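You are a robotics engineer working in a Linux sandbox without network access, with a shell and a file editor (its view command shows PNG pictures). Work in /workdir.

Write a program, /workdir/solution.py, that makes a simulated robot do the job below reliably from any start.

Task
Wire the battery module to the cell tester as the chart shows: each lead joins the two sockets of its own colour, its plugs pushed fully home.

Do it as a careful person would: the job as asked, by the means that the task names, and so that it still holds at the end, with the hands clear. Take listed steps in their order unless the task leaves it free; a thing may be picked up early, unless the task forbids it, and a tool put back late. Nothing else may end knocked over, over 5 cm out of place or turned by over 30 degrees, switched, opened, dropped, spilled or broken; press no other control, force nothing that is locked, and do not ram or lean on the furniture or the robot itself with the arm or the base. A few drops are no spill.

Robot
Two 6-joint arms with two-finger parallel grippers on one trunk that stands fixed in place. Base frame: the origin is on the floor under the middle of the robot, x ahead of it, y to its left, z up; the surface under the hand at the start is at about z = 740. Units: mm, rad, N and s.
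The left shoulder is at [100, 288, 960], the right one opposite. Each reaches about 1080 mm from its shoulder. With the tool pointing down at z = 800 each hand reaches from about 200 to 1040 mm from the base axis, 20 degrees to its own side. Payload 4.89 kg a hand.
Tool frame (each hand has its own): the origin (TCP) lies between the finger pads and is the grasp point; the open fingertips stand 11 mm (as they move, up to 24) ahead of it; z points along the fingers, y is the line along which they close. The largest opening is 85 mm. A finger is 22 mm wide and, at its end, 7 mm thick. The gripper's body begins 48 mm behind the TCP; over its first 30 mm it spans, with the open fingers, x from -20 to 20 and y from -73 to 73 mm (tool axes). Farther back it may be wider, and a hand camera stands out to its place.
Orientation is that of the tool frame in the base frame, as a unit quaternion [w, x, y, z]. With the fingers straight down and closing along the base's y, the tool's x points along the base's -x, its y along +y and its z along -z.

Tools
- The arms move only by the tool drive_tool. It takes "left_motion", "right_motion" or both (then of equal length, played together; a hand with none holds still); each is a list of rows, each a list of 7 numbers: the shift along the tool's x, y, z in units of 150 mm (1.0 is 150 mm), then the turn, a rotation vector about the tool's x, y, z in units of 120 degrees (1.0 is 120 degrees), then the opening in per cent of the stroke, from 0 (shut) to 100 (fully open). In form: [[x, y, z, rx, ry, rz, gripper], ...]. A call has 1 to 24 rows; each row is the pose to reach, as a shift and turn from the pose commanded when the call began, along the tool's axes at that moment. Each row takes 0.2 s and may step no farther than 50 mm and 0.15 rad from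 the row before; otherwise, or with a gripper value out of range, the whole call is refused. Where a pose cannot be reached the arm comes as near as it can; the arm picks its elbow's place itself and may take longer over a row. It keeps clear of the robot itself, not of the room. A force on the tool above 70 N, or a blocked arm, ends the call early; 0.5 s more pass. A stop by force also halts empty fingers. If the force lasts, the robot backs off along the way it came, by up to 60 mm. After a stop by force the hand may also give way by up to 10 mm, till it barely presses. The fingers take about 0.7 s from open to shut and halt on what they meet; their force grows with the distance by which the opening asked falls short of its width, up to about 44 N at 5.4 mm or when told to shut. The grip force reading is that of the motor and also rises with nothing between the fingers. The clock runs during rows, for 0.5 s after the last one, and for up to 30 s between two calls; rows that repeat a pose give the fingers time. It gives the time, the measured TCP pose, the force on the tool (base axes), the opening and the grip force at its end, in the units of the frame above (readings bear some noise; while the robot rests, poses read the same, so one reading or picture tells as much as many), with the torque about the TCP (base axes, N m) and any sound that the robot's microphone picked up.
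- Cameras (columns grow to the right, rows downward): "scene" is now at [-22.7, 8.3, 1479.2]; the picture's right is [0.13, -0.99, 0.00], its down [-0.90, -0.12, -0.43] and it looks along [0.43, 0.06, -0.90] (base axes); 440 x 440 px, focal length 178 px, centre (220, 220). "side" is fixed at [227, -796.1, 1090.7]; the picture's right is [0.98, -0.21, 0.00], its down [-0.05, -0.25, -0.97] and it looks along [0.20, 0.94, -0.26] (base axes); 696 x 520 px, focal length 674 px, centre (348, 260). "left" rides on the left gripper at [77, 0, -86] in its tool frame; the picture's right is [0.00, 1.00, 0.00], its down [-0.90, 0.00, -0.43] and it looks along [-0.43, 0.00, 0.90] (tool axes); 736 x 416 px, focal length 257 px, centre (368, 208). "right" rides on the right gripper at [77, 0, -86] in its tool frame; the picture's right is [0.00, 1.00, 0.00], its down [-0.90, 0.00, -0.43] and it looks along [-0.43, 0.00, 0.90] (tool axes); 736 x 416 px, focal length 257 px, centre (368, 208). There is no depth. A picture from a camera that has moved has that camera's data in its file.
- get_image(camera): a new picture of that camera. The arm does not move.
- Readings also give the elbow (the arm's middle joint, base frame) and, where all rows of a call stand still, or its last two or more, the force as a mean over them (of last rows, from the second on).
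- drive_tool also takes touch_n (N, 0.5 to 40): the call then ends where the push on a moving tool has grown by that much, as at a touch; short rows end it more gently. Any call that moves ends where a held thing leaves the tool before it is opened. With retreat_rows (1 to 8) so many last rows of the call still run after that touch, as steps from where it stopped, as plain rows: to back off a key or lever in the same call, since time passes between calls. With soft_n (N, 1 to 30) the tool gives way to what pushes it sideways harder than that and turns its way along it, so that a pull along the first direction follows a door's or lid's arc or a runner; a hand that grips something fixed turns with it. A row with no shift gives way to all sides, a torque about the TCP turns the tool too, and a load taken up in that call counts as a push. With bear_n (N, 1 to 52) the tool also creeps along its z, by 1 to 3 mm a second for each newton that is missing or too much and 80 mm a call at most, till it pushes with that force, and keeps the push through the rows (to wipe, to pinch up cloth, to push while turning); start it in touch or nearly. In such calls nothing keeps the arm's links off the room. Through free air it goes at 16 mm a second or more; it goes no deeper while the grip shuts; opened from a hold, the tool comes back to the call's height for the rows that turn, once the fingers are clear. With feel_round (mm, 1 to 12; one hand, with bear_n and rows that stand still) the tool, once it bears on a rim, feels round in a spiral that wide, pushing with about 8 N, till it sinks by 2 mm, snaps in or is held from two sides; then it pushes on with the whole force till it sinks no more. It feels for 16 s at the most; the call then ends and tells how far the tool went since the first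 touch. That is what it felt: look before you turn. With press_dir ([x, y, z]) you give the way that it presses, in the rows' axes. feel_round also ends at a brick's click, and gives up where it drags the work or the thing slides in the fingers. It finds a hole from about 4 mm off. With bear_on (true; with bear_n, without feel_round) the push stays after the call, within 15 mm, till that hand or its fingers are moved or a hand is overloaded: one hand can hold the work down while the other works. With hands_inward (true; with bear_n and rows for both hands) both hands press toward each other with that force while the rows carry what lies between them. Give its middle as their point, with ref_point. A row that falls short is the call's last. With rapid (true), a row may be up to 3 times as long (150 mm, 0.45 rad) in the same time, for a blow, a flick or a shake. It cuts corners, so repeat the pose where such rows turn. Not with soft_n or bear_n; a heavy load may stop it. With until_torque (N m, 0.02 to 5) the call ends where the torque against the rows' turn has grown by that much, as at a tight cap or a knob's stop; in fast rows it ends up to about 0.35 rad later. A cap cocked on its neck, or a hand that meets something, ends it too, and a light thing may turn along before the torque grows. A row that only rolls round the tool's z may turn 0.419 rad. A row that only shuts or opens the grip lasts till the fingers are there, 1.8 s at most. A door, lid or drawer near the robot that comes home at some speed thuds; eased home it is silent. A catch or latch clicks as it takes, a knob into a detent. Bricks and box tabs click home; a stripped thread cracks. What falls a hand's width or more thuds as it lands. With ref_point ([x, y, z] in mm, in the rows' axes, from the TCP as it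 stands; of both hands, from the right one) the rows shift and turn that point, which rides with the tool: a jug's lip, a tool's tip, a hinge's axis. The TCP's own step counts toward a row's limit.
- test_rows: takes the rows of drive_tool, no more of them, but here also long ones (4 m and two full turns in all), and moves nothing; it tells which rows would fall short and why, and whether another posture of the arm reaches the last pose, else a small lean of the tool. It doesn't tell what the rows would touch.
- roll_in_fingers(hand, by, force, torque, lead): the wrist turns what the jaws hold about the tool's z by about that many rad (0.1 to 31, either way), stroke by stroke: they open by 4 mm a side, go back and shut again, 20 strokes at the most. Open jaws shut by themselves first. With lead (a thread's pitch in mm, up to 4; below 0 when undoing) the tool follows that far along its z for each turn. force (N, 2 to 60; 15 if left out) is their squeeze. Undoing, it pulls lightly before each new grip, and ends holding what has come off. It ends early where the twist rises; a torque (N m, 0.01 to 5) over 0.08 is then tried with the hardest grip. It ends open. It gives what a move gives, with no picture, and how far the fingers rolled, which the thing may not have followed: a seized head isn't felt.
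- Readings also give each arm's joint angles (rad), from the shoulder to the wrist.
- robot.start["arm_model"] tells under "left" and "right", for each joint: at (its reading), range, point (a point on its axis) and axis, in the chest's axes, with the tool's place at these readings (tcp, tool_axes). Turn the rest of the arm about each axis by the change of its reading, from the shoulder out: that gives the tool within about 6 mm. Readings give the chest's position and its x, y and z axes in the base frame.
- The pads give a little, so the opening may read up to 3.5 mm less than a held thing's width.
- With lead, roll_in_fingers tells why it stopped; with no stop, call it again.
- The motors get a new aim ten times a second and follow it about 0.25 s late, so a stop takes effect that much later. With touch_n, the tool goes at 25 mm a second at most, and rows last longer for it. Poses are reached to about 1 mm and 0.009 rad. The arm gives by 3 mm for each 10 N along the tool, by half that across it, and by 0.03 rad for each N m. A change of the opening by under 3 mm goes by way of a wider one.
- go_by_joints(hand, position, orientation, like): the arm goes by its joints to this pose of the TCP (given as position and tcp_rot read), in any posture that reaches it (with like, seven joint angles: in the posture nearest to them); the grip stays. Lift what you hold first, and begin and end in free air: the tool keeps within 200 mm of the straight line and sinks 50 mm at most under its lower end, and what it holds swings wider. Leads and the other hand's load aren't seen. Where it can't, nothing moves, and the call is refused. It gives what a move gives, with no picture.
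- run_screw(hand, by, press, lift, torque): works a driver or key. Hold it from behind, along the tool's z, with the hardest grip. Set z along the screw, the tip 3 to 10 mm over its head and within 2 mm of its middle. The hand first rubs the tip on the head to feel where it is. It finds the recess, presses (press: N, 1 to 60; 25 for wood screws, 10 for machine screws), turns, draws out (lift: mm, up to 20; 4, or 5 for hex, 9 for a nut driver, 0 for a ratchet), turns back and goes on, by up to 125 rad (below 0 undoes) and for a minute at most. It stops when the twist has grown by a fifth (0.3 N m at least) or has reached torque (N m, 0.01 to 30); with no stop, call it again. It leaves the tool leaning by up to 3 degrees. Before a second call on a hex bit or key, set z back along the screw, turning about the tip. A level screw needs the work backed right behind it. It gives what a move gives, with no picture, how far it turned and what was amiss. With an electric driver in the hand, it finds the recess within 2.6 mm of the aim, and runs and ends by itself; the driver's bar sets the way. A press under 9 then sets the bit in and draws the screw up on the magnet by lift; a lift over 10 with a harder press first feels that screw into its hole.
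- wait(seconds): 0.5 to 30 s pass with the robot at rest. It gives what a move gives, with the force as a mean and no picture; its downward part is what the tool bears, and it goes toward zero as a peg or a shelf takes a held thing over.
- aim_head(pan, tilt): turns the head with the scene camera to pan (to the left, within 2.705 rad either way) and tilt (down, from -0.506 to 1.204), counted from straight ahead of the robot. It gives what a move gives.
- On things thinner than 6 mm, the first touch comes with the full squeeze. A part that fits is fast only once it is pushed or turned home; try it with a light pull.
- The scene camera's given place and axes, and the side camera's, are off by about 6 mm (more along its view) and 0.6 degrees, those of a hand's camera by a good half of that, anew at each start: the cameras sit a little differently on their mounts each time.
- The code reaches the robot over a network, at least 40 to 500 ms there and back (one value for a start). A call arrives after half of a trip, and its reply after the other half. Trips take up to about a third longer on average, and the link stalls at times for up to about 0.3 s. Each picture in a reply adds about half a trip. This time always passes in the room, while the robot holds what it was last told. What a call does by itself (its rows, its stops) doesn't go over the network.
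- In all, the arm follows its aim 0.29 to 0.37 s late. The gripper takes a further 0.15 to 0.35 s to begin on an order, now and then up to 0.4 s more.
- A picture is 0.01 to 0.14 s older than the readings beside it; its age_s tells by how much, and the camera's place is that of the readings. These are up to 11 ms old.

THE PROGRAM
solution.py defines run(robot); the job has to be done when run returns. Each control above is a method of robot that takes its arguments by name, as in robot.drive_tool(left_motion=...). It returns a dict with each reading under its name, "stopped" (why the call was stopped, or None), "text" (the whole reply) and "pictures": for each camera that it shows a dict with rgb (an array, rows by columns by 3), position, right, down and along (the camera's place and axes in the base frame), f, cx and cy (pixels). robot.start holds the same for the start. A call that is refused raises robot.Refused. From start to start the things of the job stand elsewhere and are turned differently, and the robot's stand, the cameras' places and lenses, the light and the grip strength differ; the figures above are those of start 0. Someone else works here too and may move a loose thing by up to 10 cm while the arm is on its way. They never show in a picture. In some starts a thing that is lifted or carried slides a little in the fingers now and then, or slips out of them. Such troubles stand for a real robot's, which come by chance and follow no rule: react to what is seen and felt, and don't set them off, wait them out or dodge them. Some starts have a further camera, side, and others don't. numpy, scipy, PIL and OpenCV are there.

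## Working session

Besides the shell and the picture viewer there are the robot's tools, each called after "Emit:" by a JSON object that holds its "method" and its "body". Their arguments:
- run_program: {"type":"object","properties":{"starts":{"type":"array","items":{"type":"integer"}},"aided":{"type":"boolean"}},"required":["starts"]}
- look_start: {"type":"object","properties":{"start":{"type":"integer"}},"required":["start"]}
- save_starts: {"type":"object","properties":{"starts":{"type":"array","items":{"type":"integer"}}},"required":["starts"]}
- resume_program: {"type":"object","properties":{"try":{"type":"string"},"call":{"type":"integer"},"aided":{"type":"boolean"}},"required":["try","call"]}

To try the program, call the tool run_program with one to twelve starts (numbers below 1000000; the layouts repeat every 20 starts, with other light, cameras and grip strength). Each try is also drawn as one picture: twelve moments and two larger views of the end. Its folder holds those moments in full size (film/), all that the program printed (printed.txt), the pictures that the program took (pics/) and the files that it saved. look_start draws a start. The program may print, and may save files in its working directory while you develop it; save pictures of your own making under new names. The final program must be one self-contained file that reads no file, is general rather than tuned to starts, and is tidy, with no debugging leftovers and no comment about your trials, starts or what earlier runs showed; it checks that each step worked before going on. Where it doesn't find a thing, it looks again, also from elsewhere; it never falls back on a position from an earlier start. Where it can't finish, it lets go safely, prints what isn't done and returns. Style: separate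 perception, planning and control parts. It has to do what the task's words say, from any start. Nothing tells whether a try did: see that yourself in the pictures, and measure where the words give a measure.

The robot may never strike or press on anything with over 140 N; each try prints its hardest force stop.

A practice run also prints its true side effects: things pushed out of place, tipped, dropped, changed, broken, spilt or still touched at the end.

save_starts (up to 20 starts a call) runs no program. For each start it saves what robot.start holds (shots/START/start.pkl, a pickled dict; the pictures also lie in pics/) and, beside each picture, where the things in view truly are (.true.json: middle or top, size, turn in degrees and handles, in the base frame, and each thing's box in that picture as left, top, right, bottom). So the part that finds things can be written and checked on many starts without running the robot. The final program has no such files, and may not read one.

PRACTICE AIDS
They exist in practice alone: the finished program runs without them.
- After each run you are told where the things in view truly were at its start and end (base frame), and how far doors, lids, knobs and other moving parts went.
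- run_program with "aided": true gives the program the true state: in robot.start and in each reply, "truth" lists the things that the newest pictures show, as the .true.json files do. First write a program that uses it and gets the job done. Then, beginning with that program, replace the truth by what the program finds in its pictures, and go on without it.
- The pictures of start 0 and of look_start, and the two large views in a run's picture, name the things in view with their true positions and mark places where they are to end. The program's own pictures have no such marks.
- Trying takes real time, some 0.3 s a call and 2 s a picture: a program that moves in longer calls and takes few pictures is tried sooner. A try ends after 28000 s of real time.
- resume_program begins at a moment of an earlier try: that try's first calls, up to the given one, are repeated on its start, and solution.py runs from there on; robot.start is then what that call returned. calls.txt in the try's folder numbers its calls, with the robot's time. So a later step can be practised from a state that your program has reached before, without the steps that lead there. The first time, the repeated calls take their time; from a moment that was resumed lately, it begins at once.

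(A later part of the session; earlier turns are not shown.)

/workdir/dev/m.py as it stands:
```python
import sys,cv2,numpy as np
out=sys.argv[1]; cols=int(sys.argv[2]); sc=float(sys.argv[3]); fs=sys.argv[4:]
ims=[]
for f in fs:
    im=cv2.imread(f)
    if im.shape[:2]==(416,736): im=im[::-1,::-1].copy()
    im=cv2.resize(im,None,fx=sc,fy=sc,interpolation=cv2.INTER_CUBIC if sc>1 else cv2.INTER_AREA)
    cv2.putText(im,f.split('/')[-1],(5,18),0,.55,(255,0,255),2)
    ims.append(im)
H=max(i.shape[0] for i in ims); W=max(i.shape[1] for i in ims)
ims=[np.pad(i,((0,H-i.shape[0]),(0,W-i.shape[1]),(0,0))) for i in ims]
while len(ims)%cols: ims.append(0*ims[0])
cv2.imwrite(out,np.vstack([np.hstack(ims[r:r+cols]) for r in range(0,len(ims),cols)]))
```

Emit:
{"method": "run_program", "body": {"starts": [0,3,11,14,16,28], "aided": true}}

```text
start 0: the program crashed; ended at 28 s after 27 calls; force stops 1, the hardest at 70 N; side effects: rig module is still touched; picture: runs/003_start0/film.png
truly, at the start (base frame, mm): black test lead middle [333.0, 257.0, 743.0]; black plug middle [449.0, 312.0, 746.0], turned -89.0 degrees; black plug middle [451.0, 200.0, 746.0], turned -92.0 degrees; blue test lead middle [344.0, 196.0, 742.0]; blue plug middle [462.0, 253.0, 746.0], turned -90.0 degrees; blue plug middle [462.0, 141.0, 746.0], turned -90.0 degrees; red test lead middle [358.0, 57.0, 742.0]; red plug middle [475.0, 113.0, 746.0], turned -90.0 degrees; red plug middle [475.0, 1.0, 746.0], turned -90.0 degrees; green test lead middle [308.0, 9.0, 743.0]; green plug middle [433.0, 46.0, 746.0], turned -99.0 degrees; green plug middle [415.0, -65.0, 746.0], turned -99.0 degrees; yellow test lead middle [403.0, -271.0, 742.0]; yellow plug middle [504.0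, -188.0, 746.0], turned -76.0 degrees; yellow plug middle [531.0, -297.0, 746.0], turned -76.0 degrees; cell tester middle [618.0, -68.0, 797.0], turned -90.0 degrees
truly, at the end (base frame, mm): black test lead middle [333.0, 257.0, 743.0]; black plug middle [449.0, 312.0, 746.0], turned -89.0 degrees; black plug middle [451.0, 200.0, 746.0], turned -92.0 degrees; blue test lead middle [344.0, 196.0, 742.0]; blue plug middle [462.0, 253.0, 746.0], turned -90.0 degrees; blue plug middle [462.0, 141.0, 746.0], turned -90.0 degrees; red test lead middle [358.0, 57.0, 742.0]; red plug middle [475.0, 113.0, 746.0], turned -90.0 degrees; red plug middle [475.0, 1.0, 746.0], turned -90.0 degrees; green test lead middle [308.0, 9.0, 743.0]; green plug middle [433.0, 46.0, 746.0], turned -99.0 degrees; green plug middle [415.0, -65.0, 746.0], turned -99.0 degrees; yellow test lead middle [403.0, -271.0, 742.0]; yellow plug middle [504.0, -188.0, 746.0], turned -76.0 degrees; yellow plug middle [531.0, -297.0, 746.0], turned -76.0 degrees; battery module middle [598.0, 183.0, 780.0], turned -84.0 degrees
006  0.002] F [0.2, 1.1, 0.1] gap 85.2 0.1 None []
t=22.2 real=0.5 left cmd [428. 182. 880.] got [430.2 181.1 879.9] rot [ 0.002 -0.004  0.002] F [-0.2, 0.0, 0.6] gap 85.2 0.1 None []
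t=25.2 real=1.1 left cmd [428. 182. 880.] got [429.4 181.2 879.7] rot [ 0.002 -0.002  0.002] F [-0.2, -0.2, -0.1] gap 0.1 35.5 None []
t=26.8 real=0.9 left cmd [528. 102. 900.] got [527.4 102.5 898.8] rot [0.0036 0.0053 0.0027] F [-0.8, -0.5, 1.0] gap 0.1 35.4 None []
t=28.0 real=0.7 left cmd [528. 102. 780.] got [527.7 102.2 839.1] rot [0.0032 0.0053 0.0046] F [-5.3, 0.4, 4.4] gap 5.9 0.1 stopped in row 3 (left hand): the force on the tool passed its limit at 70 N (the readings are from after the stop); the commanded pose is now the measured one []
time_s: 28.0
left_position: [527.7, 102.2, 839.1]
left_tcp_rot: [0.171, -0.002, 0.985, 0.002]
left_force: [-5.3, 0.4, 4.4]
left_ft_torque: [0.05, 0.01, 0.07]
left_finger_gap: 5.9
left_finger_force: 0.1
left_joint angles: [0.421, 0.382, 0.0, 2.136, 2.831, 1.714, 0.401]
left_elbow: [199.7, 347.6, 1354.2]
right_position: [448.4, -448.9, 1053.8]
right_tcp_rot: [0.0, 0.0, 1.0, 0.0]
right_force: [0.2, 0.5, -0.5]
right_ft_torque: [-0.02, 0.04, 0.01]
right_finger_gap: 85.4
right_finger_force: 0.1
right_joint angles: [-0.426, -0.286, 0.0, 2.042, 1.756, 1.571, -0.426]
right_elbow: [-45.6, -366.3, 1368.0]
left joints allow a turn about the tool's z of: [3.316, -2.618]
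chest position: [0.2, 0.0, 960.0]
chest axes: [[1.0, 0.0, -0.0001], [0.0, 1.0, -0.0001], [0.0001, 0.0001, 1.0]]
head pan, tilt: [0.129, 1.126]
stops so far: 1, the hardest at 70 N
stopped in row 3 (left hand): the force on the tool passed its limit at 70 N (the readings are from after the stop); the commanded pose is now the measured one
Traceback (most recent call last):
  File "solution.py", line 48, in run
    A.go([C[0]-30,D[1]+y,755],touch_n=2,step=2)
    ~~~~^^^^^^^^^^^^^^^^^^^^^^^^^^^^^^^^^^^^^^^
  File "solution.py", line 20, in go
    o=s.r.drive_tool(**{s.side+'_motion':[[float(x) for x in r] for r in rows]},**kw)
Refused: the rows must be a list of 1 to 24 entries

start 3: the program ran to its end; ended at 78 s after 68 calls; force stops 0; side effects: none; picture: runs/003_start3/film.png
truly, at the start (base frame, mm): black test lead middle [367.0, 220.0, 742.0]; black plug middle [493.0, 253.0, 746.0], turned -101.0 degrees; black plug middle [472.0, 143.0, 746.0], turned -101.0 degrees; blue test lead middle [338.0, 156.0, 743.0]; blue plug middle [459.0, 207.0, 746.0], turned -92.0 degrees; blue plug middle [452.0, 95.0, 746.0], turned -92.0 degrees; red test lead middle [328.0, 15.0, 742.0]; red plug middle [449.0, 63.0, 746.0], turned -94.0 degrees; red plug middle [442.0, -49.0, 746.0], turned -94.0 degrees; green test lead middle [358.0, -139.0, 743.0]; green plug middle [475.0, -80.0, 746.0], turned -90.0 degrees; green plug middle [476.0, -192.0, 746.0], turned -90.0 degrees; yellow test lead middle [361.0, -162.0, 742.0]; yellow plug middle [483.0, -112.0, 746.0], turned -92.0 degrees; yellow plug middle [476.0, -224.0, 746.0], turned -94.0 degrees; cell tester middle [604.0, -126.0, 797.0], turned -89.0 degrees
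truly, at the end (base frame, mm): black test lead middle [367.0, 220.0, 742.0]; black plug middle [493.0, 253.0, 746.0], turned -101.0 degrees; black plug middle [472.0, 143.0, 746.0], turned -101.0 degrees; blue test lead middle [338.0, 156.0, 743.0]; blue plug middle [459.0, 207.0, 746.0], turned -92.0 degrees; blue plug middle [452.0, 95.0, 746.0], turned -92.0 degrees; red test lead middle [328.0, 15.0, 742.0]; red plug middle [449.0, 63.0, 746.0], turned -94.0 degrees; red plug middle [442.0, -49.0, 746.0], turned -94.0 degrees; green test lead middle [358.0, -139.0, 743.0]; green plug middle [475.0, -80.0, 746.0], turned -90.0 degrees; green plug middle [476.0, -192.0, 746.0], turned -90.0 degrees; yellow test lead middle [361.0, -162.0, 742.0]; yellow plug middle [483.0, -112.0, 746.0], turned -92.0 degrees; yellow plug middle [476.0, -224.0, 746.0], turned -94.0 degrees; thumb nut middle [473.0, 429.0, 753.0], turned 90.0 degrees
ight_ft_torque: [-0.02, 0.02, 0.01]
right_finger_gap: 0.0
right_finger_force: 30.9
right_joint angles: [0.208, 0.489, 0.0, 2.363, 3.196, 1.642, 0.192]
right_elbow: [255.2, -372.1, 1336.6]
right joints allow a turn about the tool's z of: [2.793, -3.142]
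chest position: [-0.1, -0.0, 960.0]
chest axes: [[1.0, 0.0, 0.0], [0.0, 1.0, 0.0], [0.0, 0.0, 1.0]]
head pan, tilt: [-0.075, 1.133]
stopped in row 10 (right hand): the force on the tool changed by as much as was asked; the commanded pose now lies on the row's line, as far along as the tool got
t=67.8 real=0.8 right cmd [ 514. -206.  900.] got [ 513.7 -207.1  898.7] rot [ 0.001   0.0013 -0.0059] F [-0.9, -0.5, -0.3] gap 0.0 30.5 None []
t=69.4 real=0.8 right cmd [514. -46. 900.] got [516.4 -45.6 899.5] rot [ 0.001   0.0013 -0.0059] F [0.5, 0.1, -0.1] gap 0.0 30.4 None []
t=70.7 real=0.7 right cmd [514. -46. 780.] got [513.7 -45.1 778.8] rot [ 0.001   0.0013 -0.0059] F [0.2, -0.4, -0.3] gap 0.0 31.0 None []
t=73.2 real=1.3 right cmd [514. -46. 755.] got [513.6 -45.7 766. ] rot [ 0.001   0.0013 -0.0059] F [0.5, 0.4, -0.6] gap 0.0 30.6 stopped in row 9 (right hand): the force on the tool changed by as much as was asked; the commanded pose now lies on the row's line, as far along as the tool got []
time_s: 73.2
left_position: [451.7, 449.1, 1049.4]
left_tcp_rot: [0.001, 0.003, 1.0, -0.002]
left_force: [0.2, -0.5, 0.3]
left_ft_torque: [0.0, -0.01, 0.02]
left_finger_gap: 85.3
left_finger_force: 0.0
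left_joint angles: [-0.426, -0.276, 0.0, 2.046, 1.77, 1.566, -0.431]
left_elbow: [-43.0, 367.8, 1369.4]
right_position: [513.6, -45.7, 766.0]
right_tcp_rot: [0.173, 0.003, 0.985, 0.0]
right_force: [0.5, 0.4, -0.6]
right_ft_torque: [-0.04, 0.02, -0.02]
right_finger_gap: 0.0
right_finger_force: 30.6
right_joint angles: [0.532, 0.59, 0.0, 2.08, 2.971, 1.745, 0.511]
right_elbow: [262.1, -291.4, 1312.6]
right joints allow a turn about the tool's z of: [2.443, -3.491]
chest position: [-0.1, -0.0, 960.0]
chest axes: [[1.0, 0.0, 0.0], [0.0, 1.0, 0.0], [0.0, 0.0, 1.0]]
head pan, tilt: [-0.075, 1.133]
stopped in row 9 (right hand): the force on the tool changed by as much as was asked; the commanded pose now lies on the row's line, as far along as the tool got
t=74.7 real=0.9 right cmd [514. -46. 900.] got [515.2 -46.6 899.7] rot [ 0.0013 -0.0006  0.0043] F [-0.7, 0.2, 0.4] gap 0.0 31.2 None []
t=77.6 real=1.4 right cmd [ 450. -450. 1050.] got [ 451.9 -449.8 1049.9] rot [0.004 0.    0.   ] F [-0.2, -0.4, 0.2] gap 85.2 0.0 None []

start 11: the program crashed; ended at 35 s after 27 calls; force stops 1, the hardest at 96 N; side effects: rig module is still touched; picture: runs/003_start11/film.png
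truly, at the start (base frame, mm): black test lead middle [382.0, 116.0, 742.0]; black plug middle [493.0, 184.0, 746.0], turned -84.0 degrees; black plug middle [504.0, 72.0, 746.0], turned -84.0 degrees; blue test lead middle [438.0, -67.0, 743.0]; blue plug middle [544.0, 9.0, 746.0], turned -80.0 degrees; blue plug middle [564.0, -101.0, 746.0], turned -79.0 degrees; red test lead middle [479.0, -108.0, 742.0]; red plug middle [587.0, -34.0, 746.0], turned -81.0 degrees; red plug middle [604.0, -145.0, 746.0], turned -81.0 degrees; green test lead middle [440.0, -230.0, 742.0]; green plug middle [561.0, -181.0, 746.0], turned -93.0 degrees; green plug middle [554.0, -293.0, 746.0], turned -93.0 degrees; yellow test lead middle [487.0, -302.0, 743.0]; yellow plug middle [601.0, -240.0, 746.0], turned -87.0 degrees; yellow plug middle [607.0, -352.0, 746.0], turned -87.0 degrees; cell tester middle [718.0, -218.0, 797.0], turned -90.0 degrees
truly, at the end (base frame, mm): black test lead middle [382.0, 116.0, 742.0]; black plug middle [493.0, 184.0, 746.0], turned -84.0 degrees; black plug middle [504.0, 72.0, 746.0], turned -84.0 degrees; blue test lead middle [438.0, -67.0, 743.0]; blue plug middle [544.0, 9.0, 746.0], turned -80.0 degrees; blue plug middle [564.0, -101.0, 746.0], turned -79.0 degrees; red test lead middle [479.0, -108.0, 742.0]; red plug middle [587.0, -34.0, 746.0], turned -81.0 degrees; red plug middle [604.0, -145.0, 746.0], turned -81.0 degrees; green test lead middle [440.0, -230.0, 742.0]; green plug middle [561.0, -181.0, 746.0], turned -93.0 degrees; green plug middle [554.0, -293.0, 746.0], turned -93.0 degrees; yellow test lead middle [487.0, -302.0, 743.0]; yellow plug middle [601.0, -240.0, 746.0], turned -87.0 degrees; yellow plug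 middle [607.0, -352.0, 746.0], turned -87.0 degrees; battery module middle [706.0, 28.0, 780.0], turned -90.0 degrees
002 -0.002] F [-0.4, -0.3, 0.3] gap 85.1 0.1 None []
t=27.4 real=0.5 left cmd [528.  32. 880.] got [528.7  32.5 879.9] rot [ 0.002 -0.002 -0.002] F [-0.1, 0.1, -1.1] gap 85.1 0.0 None []
t=30.5 real=1.0 left cmd [528.  32. 880.] got [528.7  32.5 879.9] rot [ 0.002  0.    -0.002] F [-0.1, 0.3, -0.9] gap 0.0 13.1 None []
t=32.5 real=0.8 left cmd [628. -48. 900.] got [629.2 -48.1 900.3] rot [0.     0.0013 0.    ] F [1.0, -0.1, 0.9] gap 0.0 13.3 None []
t=34.3 real=1.3 left cmd [628. -48. 780.] got [627.1 -48.9 838.1] rot [-0.0089 -0.0516  0.0045] F [-3.9, 1.2, 4.0] gap 0.0 12.4 stopped in row 3 (left hand): the force on the tool passed its limit at 96 N (the readings are from after the stop); the commanded pose is now the measured one []
time_s: 34.3
left_position: [627.1, -48.9, 838.1]
left_tcp_rot: [0.199, -0.003, 0.98, -0.004]
left_force: [-3.9, 1.2, 4.0]
left_ft_torque: [0.06, -0.01, 0.04]
left_finger_gap: 0.0
left_finger_force: 12.4
left_joint angles: [0.576, 0.679, 0.0, 1.63, 2.656, 1.778, 0.546]
left_elbow: [280.6, 268.9, 1291.5]
right_position: [447.7, -447.6, 1049.7]
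right_tcp_rot: [0.0, 0.0, 1.0, 0.0]
right_force: [-0.1, 0.4, 0.0]
right_ft_torque: [0.02, 0.03, 0.0]
right_finger_gap: 85.2
right_finger_force: 0.0
right_joint angles: [-0.422, -0.284, 0.0, 2.053, 1.766, 1.571, -0.422]
right_elbow: [-46.5, -363.0, 1368.1]
left joints allow a turn about the tool's z of: [3.491, -2.443]
chest position: [-0.1, -0.2, 959.9]
chest axes: [[1.0, 0.0, 0.0002], [0.0, 1.0, 0.0], [-0.0002, 0.0, 1.0]]
head pan, tilt: [-0.099, 0.946]
stops so far: 1, the hardest at 96 N
stopped in row 3 (left hand): the force on the tool passed its limit at 96 N (the readings are from after the stop); the commanded pose is now the measured one
Traceback (most recent call last):
  File "solution.py", line 48, in run
    A.go([C[0]-30,D[1]+y,755],touch_n=2,step=2)
    ~~~~^^^^^^^^^^^^^^^^^^^^^^^^^^^^^^^^^^^^^^^
  File "solution.py", line 20, in go
    o=s.r.drive_tool(**{s.side+'_motion':[[float(x) for x in r] for r in rows]},**kw)
Refused: the rows must be a list of 1 to 24 entries

start 14: the program crashed; ended at 38 s after 32 calls; force stops 1, the hardest at 90 N; side effects: none; picture: runs/003_start14/film.png
truly, at the start (base frame, mm): black test lead middle [364.0, 320.0, 742.0]; black plug middle [487.0, 362.0, 746.0], turned -97.0 degrees; black plug middle [474.0, 251.0, 746.0], turned -97.0 degrees; blue test lead middle [332.0, 153.0, 742.0]; blue plug middle [452.0, 206.0, 746.0], turned -92.0 degrees; blue plug middle [448.0, 94.0, 746.0], turned -92.0 degrees; red test lead middle [358.0, 7.0, 742.0]; red plug middle [475.0, 63.0, 746.0], turned -90.0 degrees; red plug middle [475.0, -49.0, 746.0], turned -90.0 degrees; green test lead middle [304.0, -165.0, 742.0]; green plug middle [401.0, -79.0, 746.0], turned -74.0 degrees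; green plug middle [432.0, -187.0, 746.0], turned -74.0 degrees; yellow test lead middle [398.0, -358.0, 742.0]; yellow plug middle [458.0, -242.0, 746.0], turned -53.0 degrees; yellow plug middle [525.0, -331.0, 746.0], turned -53.0 degrees; battery module middle [596.0, 136.0, 780.0], turned -82.0 degrees
truly, at the end (base frame, mm): black test lead middle [364.0, 320.0, 742.0]; black plug middle [487.0, 362.0, 746.0], turned -97.0 degrees; black plug middle [474.0, 251.0, 746.0], turned -97.0 degrees; blue test lead middle [332.0, 153.0, 742.0]; blue plug middle [452.0, 206.0, 746.0], turned -92.0 degrees; blue plug middle [448.0, 94.0, 746.0], turned -92.0 degrees; red test lead middle [358.0, 7.0, 742.0]; red plug middle [475.0, 63.0, 746.0], turned -88.0 degrees; red plug middle [475.0, -49.0, 746.0], turned -90.0 degrees; green test lead middle [304.0, -165.0, 742.0]; green plug middle [401.0, -79.0, 746.0], turned -74.0 degrees; green plug middle [432.0, -187.0, 746.0], turned -74.0 degrees; yellow test lead middle [398.0, -358.0, 742.0]; yellow plug middle [458.0, -242.0, 746.0], turned -53.0 degrees; yellow plug middle [525.0, -331.0, 746.0], turned -53.0 degrees; battery module middle [597.0, 136.0, 780.0], turned -82.0 degrees
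tilt: [-0.045, 1.016]
stopped in row 10 (left hand): the force on the tool changed by as much as was asked; the commanded pose now lies on the row's line, as far along as the tool got
t=34.8 real=0.8 left cmd [506.  56. 900.] got [506.2  54.6 899.2] rot [-0.0023 -0.0006  0.0016] F [0.4, 0.3, -0.1] gap 0.0 32.9 None []
t=36.6 real=1.1 left cmd [506. 216. 900.] got [506.5 216.2 900.1] rot [ 0.0003 -0.0006 -0.002 ] F [-0.1, 0.0, 0.5] gap 0.0 32.9 None []
t=38.2 real=0.9 left cmd [506. 216. 780.] got [506.1 216.1 838.8] rot [ 0.0043 -0.0049 -0.0013] F [-4.6, 0.2, 2.4] gap 0.0 33.5 stopped in row 3 (left hand): the force on the tool passed its limit at 90 N (the readings are from after the stop); the commanded pose is now the measured one []
time_s: 38.2
left_position: [506.1, 216.1, 838.8]
left_tcp_rot: [0.176, 0.001, 0.984, 0.002]
left_force: [-4.6, 0.2, 2.4]
left_ft_torque: [-0.01, 0.03, 0.0]
left_finger_gap: 0.0
left_finger_force: 33.5
left_joint angles: [0.187, 0.25, 0.0, 2.372, 2.969, 1.639, 0.173]
left_elbow: [161.5, 394.2, 1371.9]
right_position: [449.3, -449.4, 1050.3]
right_tcp_rot: [0.0, 0.0, 1.0, 0.0]
right_force: [0.2, 0.0, 0.2]
right_ft_torque: [0.01, 0.01, -0.02]
right_finger_gap: 85.1
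right_finger_force: 0.1
right_joint angles: [-0.426, -0.281, 0.0, 2.047, 1.766, 1.571, -0.426]
right_elbow: [-43.3, -365.6, 1366.0]
left joints allow a turn about the tool's z of: [3.142, -2.793]
chest position: [-0.4, 0.0, 960.1]
chest axes: [[1.0, 0.0, 0.0002], [0.0, 1.0, 0.0], [-0.0002, 0.0, 1.0]]
head pan, tilt: [-0.045, 1.016]
stops so far: 1, the hardest at 90 N
stopped in row 3 (left hand): the force on the tool passed its limit at 90 N (the readings are from after the stop); the commanded pose is now the measured one
Traceback (most recent call last):
  File "solution.py", line 48, in run
    A.go([C[0]-30,D[1]+y,755],touch_n=2,step=2)
    ~~~~^^^^^^^^^^^^^^^^^^^^^^^^^^^^^^^^^^^^^^^
  File "solution.py", line 20, in go
    o=s.r.drive_tool(**{s.side+'_motion':[[float(x) for x in r] for r in rows]},**kw)
Refused: the rows must be a list of 1 to 24 entries

start 16: the program ran to its end; ended at 97 s after 68 calls; force stops 0; side effects: none; picture: runs/003_start16/film.png
truly, at the start (base frame, mm): black test lead middle [399.0, 267.0, 743.0]; black plug middle [528.0, 259.0, 746.0], turned -119.0 degrees; black plug middle [474.0, 161.0, 746.0], turned -119.0 degrees; blue test lead middle [450.0, 187.0, 742.0]; blue plug middle [578.0, 208.0, 746.0], turned -106.0 degrees; blue plug middle [547.0, 101.0, 746.0], turned -106.0 degrees; red test lead middle [465.0, 3.0, 742.0]; red plug middle [582.0, 61.0, 746.0], turned -89.0 degrees; red plug middle [583.0, -51.0, 746.0], turned -89.0 degrees; green test lead middle [367.0, -115.0, 741.0]; green plug middle [462.0, -26.0, 746.0], turned -72.0 degrees; green plug middle [496.0, -133.0, 746.0], turned -73.0 degrees; yellow test lead middle [395.0, -247.0, 742.0]; yellow plug middle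 [524.0, -228.0, 746.0], turned -107.0 degrees; yellow plug middle [490.0, -335.0, 746.0], turned -107.0 degrees; cell tester middle [698.0, -120.0, 797.0], turned -88.0 degrees
truly, at the end (base frame, mm): black test lead middle [399.0, 267.0, 743.0]; black plug middle [528.0, 259.0, 746.0], turned -119.0 degrees; black plug middle [474.0, 161.0, 746.0], turned -119.0 degrees; blue test lead middle [450.0, 187.0, 742.0]; blue plug middle [578.0, 208.0, 746.0], turned -106.0 degrees; blue plug middle [547.0, 101.0, 746.0], turned -106.0 degrees; red test lead middle [465.0, 3.0, 742.0]; red plug middle [582.0, 61.0, 746.0], turned -88.0 degrees; red plug middle [583.0, -51.0, 746.0], turned -90.0 degrees; green test lead middle [367.0, -115.0, 741.0]; green plug middle [462.0, -26.0, 746.0], turned -72.0 degrees; green plug middle [496.0, -133.0, 746.0], turned -73.0 degrees; yellow test lead middle [395.0, -247.0, 742.0]; yellow plug middle [524.0, -228.0, 746.0], turned -107.0 degrees; yellow plug middle [490.0, -335.0, 746.0], turned -107.0 degrees; hold-down bar middle [463.0, 507.0, 747.0], turned -90.0 degrees
]
right_ft_torque: [0.03, 0.04, 0.0]
right_finger_gap: 0.0
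right_finger_force: 21.8
right_joint angles: [0.18, 0.585, 0.0, 2.11, 3.037, 1.634, 0.169]
right_elbow: [291.3, -372.2, 1315.9]
right joints allow a turn about the tool's z of: [2.793, -3.142]
chest position: [-0.1, -0.1, 959.9]
chest axes: [[1.0, 0.0, 0.0], [0.0, 1.0, 0.0], [0.0, 0.0, 1.0]]
head pan, tilt: [0.152, 0.857]
stopped in row 10 (right hand): the force on the tool changed by as much as was asked; the commanded pose now lies on the row's line, as far along as the tool got
t=85.5 real=0.9 right cmd [ 608. -200.  900.] got [ 607.2 -200.   900.5] rot [-0.002  -0.0026 -0.0003] F [0.5, 0.1, 0.2] gap 0.0 21.9 None []
t=87.2 real=1.1 right cmd [608. -40. 900.] got [608.1 -40.6 900. ] rot [-0.0036 -0.0006 -0.0027] F [0.1, 0.2, -0.1] gap 0.0 21.4 None []
t=88.8 real=0.8 right cmd [608. -40. 780.] got [607.7 -39.6 780.2] rot [-0.002  -0.0006 -0.0003] F [0.0, -0.4, 0.3] gap 0.0 21.9 None []
t=91.5 real=1.6 right cmd [608. -40. 755.] got [607.6 -39.6 766.2] rot [-0.002  -0.0006 -0.0003] F [0.4, 0.2, 1.1] gap 0.0 21.6 stopped in row 10 (right hand): the force on the tool changed by as much as was asked; the commanded pose now lies on the row's line, as far along as the tool got []
time_s: 91.5
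left_position: [451.7, 451.2, 1049.5]
left_tcp_rot: [0.001, 0.0, 1.0, 0.001]
left_force: [0.2, -0.2, 0.2]
left_ft_torque: [-0.01, -0.03, -0.04]
left_finger_gap: 85.1
left_finger_force: 0.0
left_joint angles: [-0.428, -0.274, 0.0, 2.044, 1.772, 1.571, -0.428]
left_elbow: [-42.2, 366.5, 1368.6]
right_position: [607.6, -39.6, 766.2]
right_tcp_rot: [0.174, 0.0, 0.985, -0.001]
right_force: [0.4, 0.2, 1.1]
right_ft_torque: [0.01, 0.01, -0.02]
right_finger_gap: 0.0
right_finger_force: 21.6
right_joint angles: [0.461, 0.691, 0.0, 1.855, 2.861, 1.726, 0.438]
right_elbow: [299.4, -290.9, 1283.4]
right joints allow a turn about the tool's z of: [2.618, -3.491]
chest position: [-0.1, -0.1, 959.9]
chest axes: [[1.0, 0.0, 0.0], [0.0, 1.0, 0.0], [0.0, 0.0, 1.0]]
head pan, tilt: [0.152, 0.857]
stopped in row 10 (right hand): the force on the tool changed by as much as was asked; the commanded pose now lies on the row's line, as far along as the tool got
t=93.6 real=1.4 right cmd [608. -40. 900.] got [607.1 -40.5 900. ] rot [ 0.     -0.0029  0.    ] F [-0.1, 0.3, -0.2] gap 0.0 22.0 None []
t=97.0 real=1.4 right cmd [ 450. -450. 1050.] got [ 449.4 -450.9 1047.1] rot [ 0.01  -0.008  0.004] F [-0.6, 0.3, -0.5] gap 85.0 0.1 None []

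start 28: the program crashed; ended at 30 s after 27 calls; force stops 1, the hardest at 70 N; side effects: rig module is still touched; picture: runs/003_start28/film.png
truly, at the start (base frame, mm): black test lead middle [327.0, 250.0, 742.0]; black plug middle [455.0, 276.0, 746.0], turned -104.0 degrees; black plug middle [428.0, 168.0, 746.0], turned -104.0 degrees; blue test lead middle [328.0, 22.0, 745.0]; blue plug middle [429.0, 117.0, 746.0], turned -72.0 degrees; blue plug middle [447.0, 5.0, 746.0], turned -65.0 degrees; red test lead middle [336.0, 13.0, 743.0]; red plug middle [466.0, 62.0, 746.0], turned -94.0 degrees; red plug middle [440.0, -50.0, 746.0], turned -92.0 degrees; green test lead middle [359.0, -130.0, 742.0]; green plug middle [480.0, -81.0, 746.0], turned -94.0 degrees; green plug middle [473.0, -193.0, 746.0], turned -94.0 degrees; yellow test lead middle [396.0, -321.0, 742.0]; yellow plug middle [491.0, -232.0, 746.0], turned -72.0 degrees; yellow plug middle [525.0, -339.0, 746.0], turned -72.0 degrees; cell tester middle [618.0, -118.0, 797.0], turned -90.0 degrees
truly, at the end (base frame, mm): black test lead middle [327.0, 250.0, 742.0]; black plug middle [455.0, 276.0, 746.0], turned -104.0 degrees; black plug middle [428.0, 168.0, 746.0], turned -104.0 degrees; blue test lead middle [328.0, 22.0, 745.0]; blue plug middle [429.0, 117.0, 746.0], turned -72.0 degrees; blue plug middle [447.0, 5.0, 746.0], turned -65.0 degrees; red test lead middle [336.0, 13.0, 743.0]; red plug middle [466.0, 62.0, 746.0], turned -94.0 degrees; red plug middle [440.0, -50.0, 746.0], turned -92.0 degrees; green test lead middle [359.0, -130.0, 742.0]; green plug middle [480.0, -81.0, 746.0], turned -94.0 degrees; green plug middle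 [473.0, -193.0, 746.0], turned -94.0 degrees; yellow test lead middle [396.0, -321.0, 742.0]; yellow plug middle [491.0, -232.0, 746.0], turned -72.0 degrees; yellow plug middle [525.0, -339.0, 746.0], turned -72.0 degrees; battery module middle [599.0, 131.0, 780.0], turned -88.0 degrees
 rot [-0.002  0.     0.002] F [0.1, 0.2, 0.1] gap 85.0 0.1 None []
t=24.3 real=0.5 left cmd [428. 132. 880.] got [427.  132.8 879.6] rot [-0.002  0.     0.002] F [0.1, -0.8, -0.1] gap 85.0 0.0 None []
t=27.1 real=0.9 left cmd [428. 132. 880.] got [427.  132.7 879.6] rot [-0.002  0.002  0.002] F [0.9, -0.6, 0.3] gap 0.0 23.2 None []
t=28.9 real=0.8 left cmd [528.  52. 900.] got [529.   52.2 899. ] rot [0.0036 0.0053 0.0027] F [-0.6, 0.2, 0.3] gap 0.0 23.5 None []
t=30.1 real=0.7 left cmd [528.  52. 780.] got [528.9  50.1 841.2] rot [0.002  0.0053 0.0003] F [-1.3, -3.4, 4.5] gap 5.9 0.2 stopped in row 3 (left hand): the force on the tool passed its limit at 70 N (the readings are from after the stop); the commanded pose is now the measured one []
time_s: 30.1
left_position: [528.9, 50.1, 841.2]
left_tcp_rot: [0.171, 0.0, 0.985, 0.001]
left_force: [-1.3, -3.4, 4.5]
left_ft_torque: [-0.18, -0.08, -0.07]
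left_finger_gap: 5.9
left_finger_force: 0.2
left_joint angles: [0.511, 0.435, 0.0, 2.032, 2.768, 1.74, 0.487]
left_elbow: [210.9, 327.1, 1344.7]
right_position: [449.0, -450.5, 1049.3]
right_tcp_rot: [0.0, 0.0, 1.0, 0.0]
right_force: [0.9, -0.1, 0.0]
right_ft_torque: [0.0, 0.01, 0.03]
right_finger_gap: 85.1
right_finger_force: 0.0
right_joint angles: [-0.429, -0.281, 0.0, 2.049, 1.768, 1.571, -0.428]
right_elbow: [-43.2, -365.6, 1366.4]
left joints allow a turn about the tool's z of: [3.491, -2.443]
chest position: [0.1, -0.0, 960.0]
chest axes: [[1.0, 0.0, 0.0], [0.0, 1.0, 0.0], [0.0, 0.0, 1.0]]
head pan, tilt: [-0.173, 1.009]
stops so far: 1, the hardest at 70 N
stopped in row 3 (left hand): the force on the tool passed its limit at 70 N (the readings are from after the stop); the commanded pose is now the measured one
Traceback (most recent call last):
  File "solution.py", line 48, in run
    A.go([C[0]-30,D[1]+y,755],touch_n=2,step=2)
    ~~~~^^^^^^^^^^^^^^^^^^^^^^^^^^^^^^^^^^^^^^^
  File "solution.py", line 20, in go
    o=s.r.drive_tool(**{s.side+'_motion':[[float(x) for x in r] for r in rows]},**kw)
Refused: the rows must be a list of 1 to 24 entries
```

```bash
cd /workdir; grep -h "755.\] got" runs/003_start{3,16,14}/printed.txt | cut -c1-130; cat > dev/cols.py <<'E'
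import pickle, json, numpy as np, cv2
def proj(p,X):
    d=np.asarray(X)-p['position']; z=d@p['along']; return np.array([p['cx']+p['f']*(d@p['right'])/z, p['cy']+p['f']*(d@p['down'])/z])
rows={}
for i in range(20):
    s=pickle.load(open(f'shots/{i}/start.pkl','rb'))
    T=json.load(open(f'shots/{i}/pics/000_scene.true.json'))['things']
    for c in ('left','right'):
        p=s['pictures'][c]; im=cv2.blur(p['rgb'],(3,3)).astype(float)
        seen=set()
        for t in T:
            if 'plug' not in t['name']: continue
            u,v=proj(p,np.array(t['centre'])+[0,0,4]).round().astype(int)
            if not(20<u<715 and 20<v<230): continue
            col=t['name'].split()[0]
            w=im[v-5:v+6,u-5:u+6].reshape(-1,3); b=np.median(im[v-20:v+20,u-20:u+20].reshape(-1,3),0)
            k=np.argsort(-np.linalg.norm(w-b,axis=1))[:25]; x=np.median(w[k],0)
            rows.setdefault(col,[]).append((*x,*b))
np.set_printoptions(precision=2,suppress=True,linewidth=200)
for col,r in rows.items():
    r=np.array(r); x=r[:,:3]; b=r[:,3:]
    hsv=cv2.cvtColor(x[None].astype(np.float32)/255,cv2.COLOR_RGB2HSV)[0]
    print(col,len(r)); 
    for n,a in (('rgb',x),('hsv',hsv),('ratio',x/b)): print('  ',n,*np.percentile(a,[0,5,50,95,100],axis=0))
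b=np.vstack([np.array(r)[:,3:] for r in rows.values()]); hsv=cv2.cvtColor(b[None].astype(np.float32)/255,cv2.COLOR_RGB2HSV)[0]
for n,a in (('rgb',b),('hsv',hsv)): print(' bench ',n,*np.percentile(a,[0,5,50,95,100],axis=0))
E
python3 dev/cols.py; python3 dev/m.py dev/a.png 3 .7 $(ls runs/003_start3/pics/*_right.png | sed -n 2,13p) $(ls runs/003_start16/pics/*_left.png | sed -n 2,13p)
```

```text
t=30.0 real=1.0 left cmd [514.  44. 755.] got [514.7  44.1 766.2] rot [-0.0023  0.0013  0.0016] F [-0.2, 0.1, 0.0] gap 0.2 29.9 st
t=36.7 real=1.2 left cmd [514. 204. 755.] got [513.4 203.4 766.1] rot [ 0.0039 -0.0026  0.0007] F [0.1, -0.7, 0.4] gap 0.2 30.5 st
t=66.3 real=1.6 right cmd [ 514. -206.  755.] got [ 512.3 -205.4  766.2] rot [-0.0023 -0.0026  0.0016] F [-0.1, -0.2, 0.3] gap 0.0
t=73.2 real=1.3 right cmd [514. -46. 755.] got [513.6 -45.7 766. ] rot [ 0.001   0.0013 -0.0059] F [0.5, 0.4, -0.6] gap 0.0 30.6 s
t=37.5 real=1.5 left cmd [608.  50. 755.] got [608.4  49.8 766.2] rot [0.0016 0.0013 0.0023] F [-0.1, 0.4, 0.7] gap 0.0 20.6 stopp
t=45.8 real=1.0 left cmd [608. 210. 755.] got [607.7 209.5 766.2] rot [-0.0003 -0.0006  0.002 ] F [0.7, 0.2, 0.5] gap 0.0 20.4 sto
t=83.4 real=1.1 right cmd [ 608. -200.  755.] got [ 608.1 -199.7  766.2] rot [-0.002   0.0033 -0.0003] F [0.4, 1.3, -0.4] gap 0.0 
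t=91.5 real=1.6 right cmd [608. -40. 755.] got [607.6 -39.6 766.2] rot [-0.002  -0.0006 -0.0003] F [0.4, 0.2, 1.1] gap 0.0 21.6 st
t=33.0 real=1.3 left cmd [506.  56. 755.] got [505.8  56.4 766.2] rot [-0.0023 -0.0006  0.0016] F [-0.1, -0.4, 0.3] gap 0.0 33.4 s
black 55
   rgb [ 6.  9. 14.] [ 8.7 11.  18.7] [38. 42. 47.] [77.3 82.2 87.9] [131. 152. 173.]
   hsv [0.   0.   0.05] [144.6    0.06   0.07] [217.5    0.21   0.18] [230.23   0.6    0.35] [240.     0.67   0.68]
   ratio [0.05 0.07 0.09] [0.07 0.08 0.1 ] [0.41 0.33 0.3 ] [0.69 0.57 0.51] [1.27 1.31 1.25]
blue 67
   rgb [ 7. 30. 80.] [ 9.3 35.6 91. ] [ 44.  83. 160.] [ 96.2 135.7 221.4] [111. 146. 228.]
   hsv [212.86   0.46   0.31] [216.96   0.54   0.36] [219.53   0.75   0.63] [222.06   0.89   0.87] [224.63   0.92   0.89]
   ratio [0.08 0.24 0.48] [0.09 0.26 0.51] [0.45 0.67 0.94] [0.8  0.98 1.28] [0.89 1.1  1.39]
red 60
   rgb [64. 10. 13.] [89.6  16.9  17.95] [161.5  44.5  45. ] [217.05 104.1  100.05] [227. 108. 112.]
   hsv [0.   0.48 0.25] [0.   0.54 0.35] [356.25   0.74   0.63] [359.53   0.82   0.85] [359.58   0.87   0.89]
   ratio [0.63 0.1  0.11] [0.8  0.13 0.14] [1.62 0.4  0.32] [2.1  0.63 0.53] [2.39 0.74 0.62]
green 62
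   rgb [13. 60. 36.] [21.  74.1 44. ] [ 48.  131.5  77. ] [ 84.9  170.85 115.  ] [124. 197. 150.]
   hsv [131.03   0.35   0.24] [134.86   0.45   0.29] [140.2    0.63   0.52] [155.77   0.78   0.67] [201.54   0.84   0.77]
   ratio [0.16 0.5  0.24] [0.22 0.58 0.3 ] [0.5  0.94 0.5 ] [0.74 1.25 0.72] [1.16 1.43 1.07]
yellow 41
   rgb [174. 153.  29.] [178. 157.  33.] [221. 201.  58.] [253. 235. 105.] [255. 254. 119.]
   hsv [49.29  0.47  0.68] [50.51  0.55  0.7 ] [54.62  0.74  0.87] [59.69  0.82  0.99] [61.82  0.83  1.  ]
   ratio [1.64 1.17 0.22] [1.76 1.3  0.24] [1.98 1.4  0.36] [2.32 1.67 0.71] [2.63 1.87 0.79]
 bench  rgb [67. 79. 92.] [ 75.   99.  118.4] [103. 132. 161.] [140.6 177.4 211. ] [177. 219. 249.]
 bench  hsv [136.47   0.06   0.36] [194.08   0.23   0.48] [210.7    0.37   0.63] [222.63   0.45   0.83] [242.07   0.49   0.98]
```

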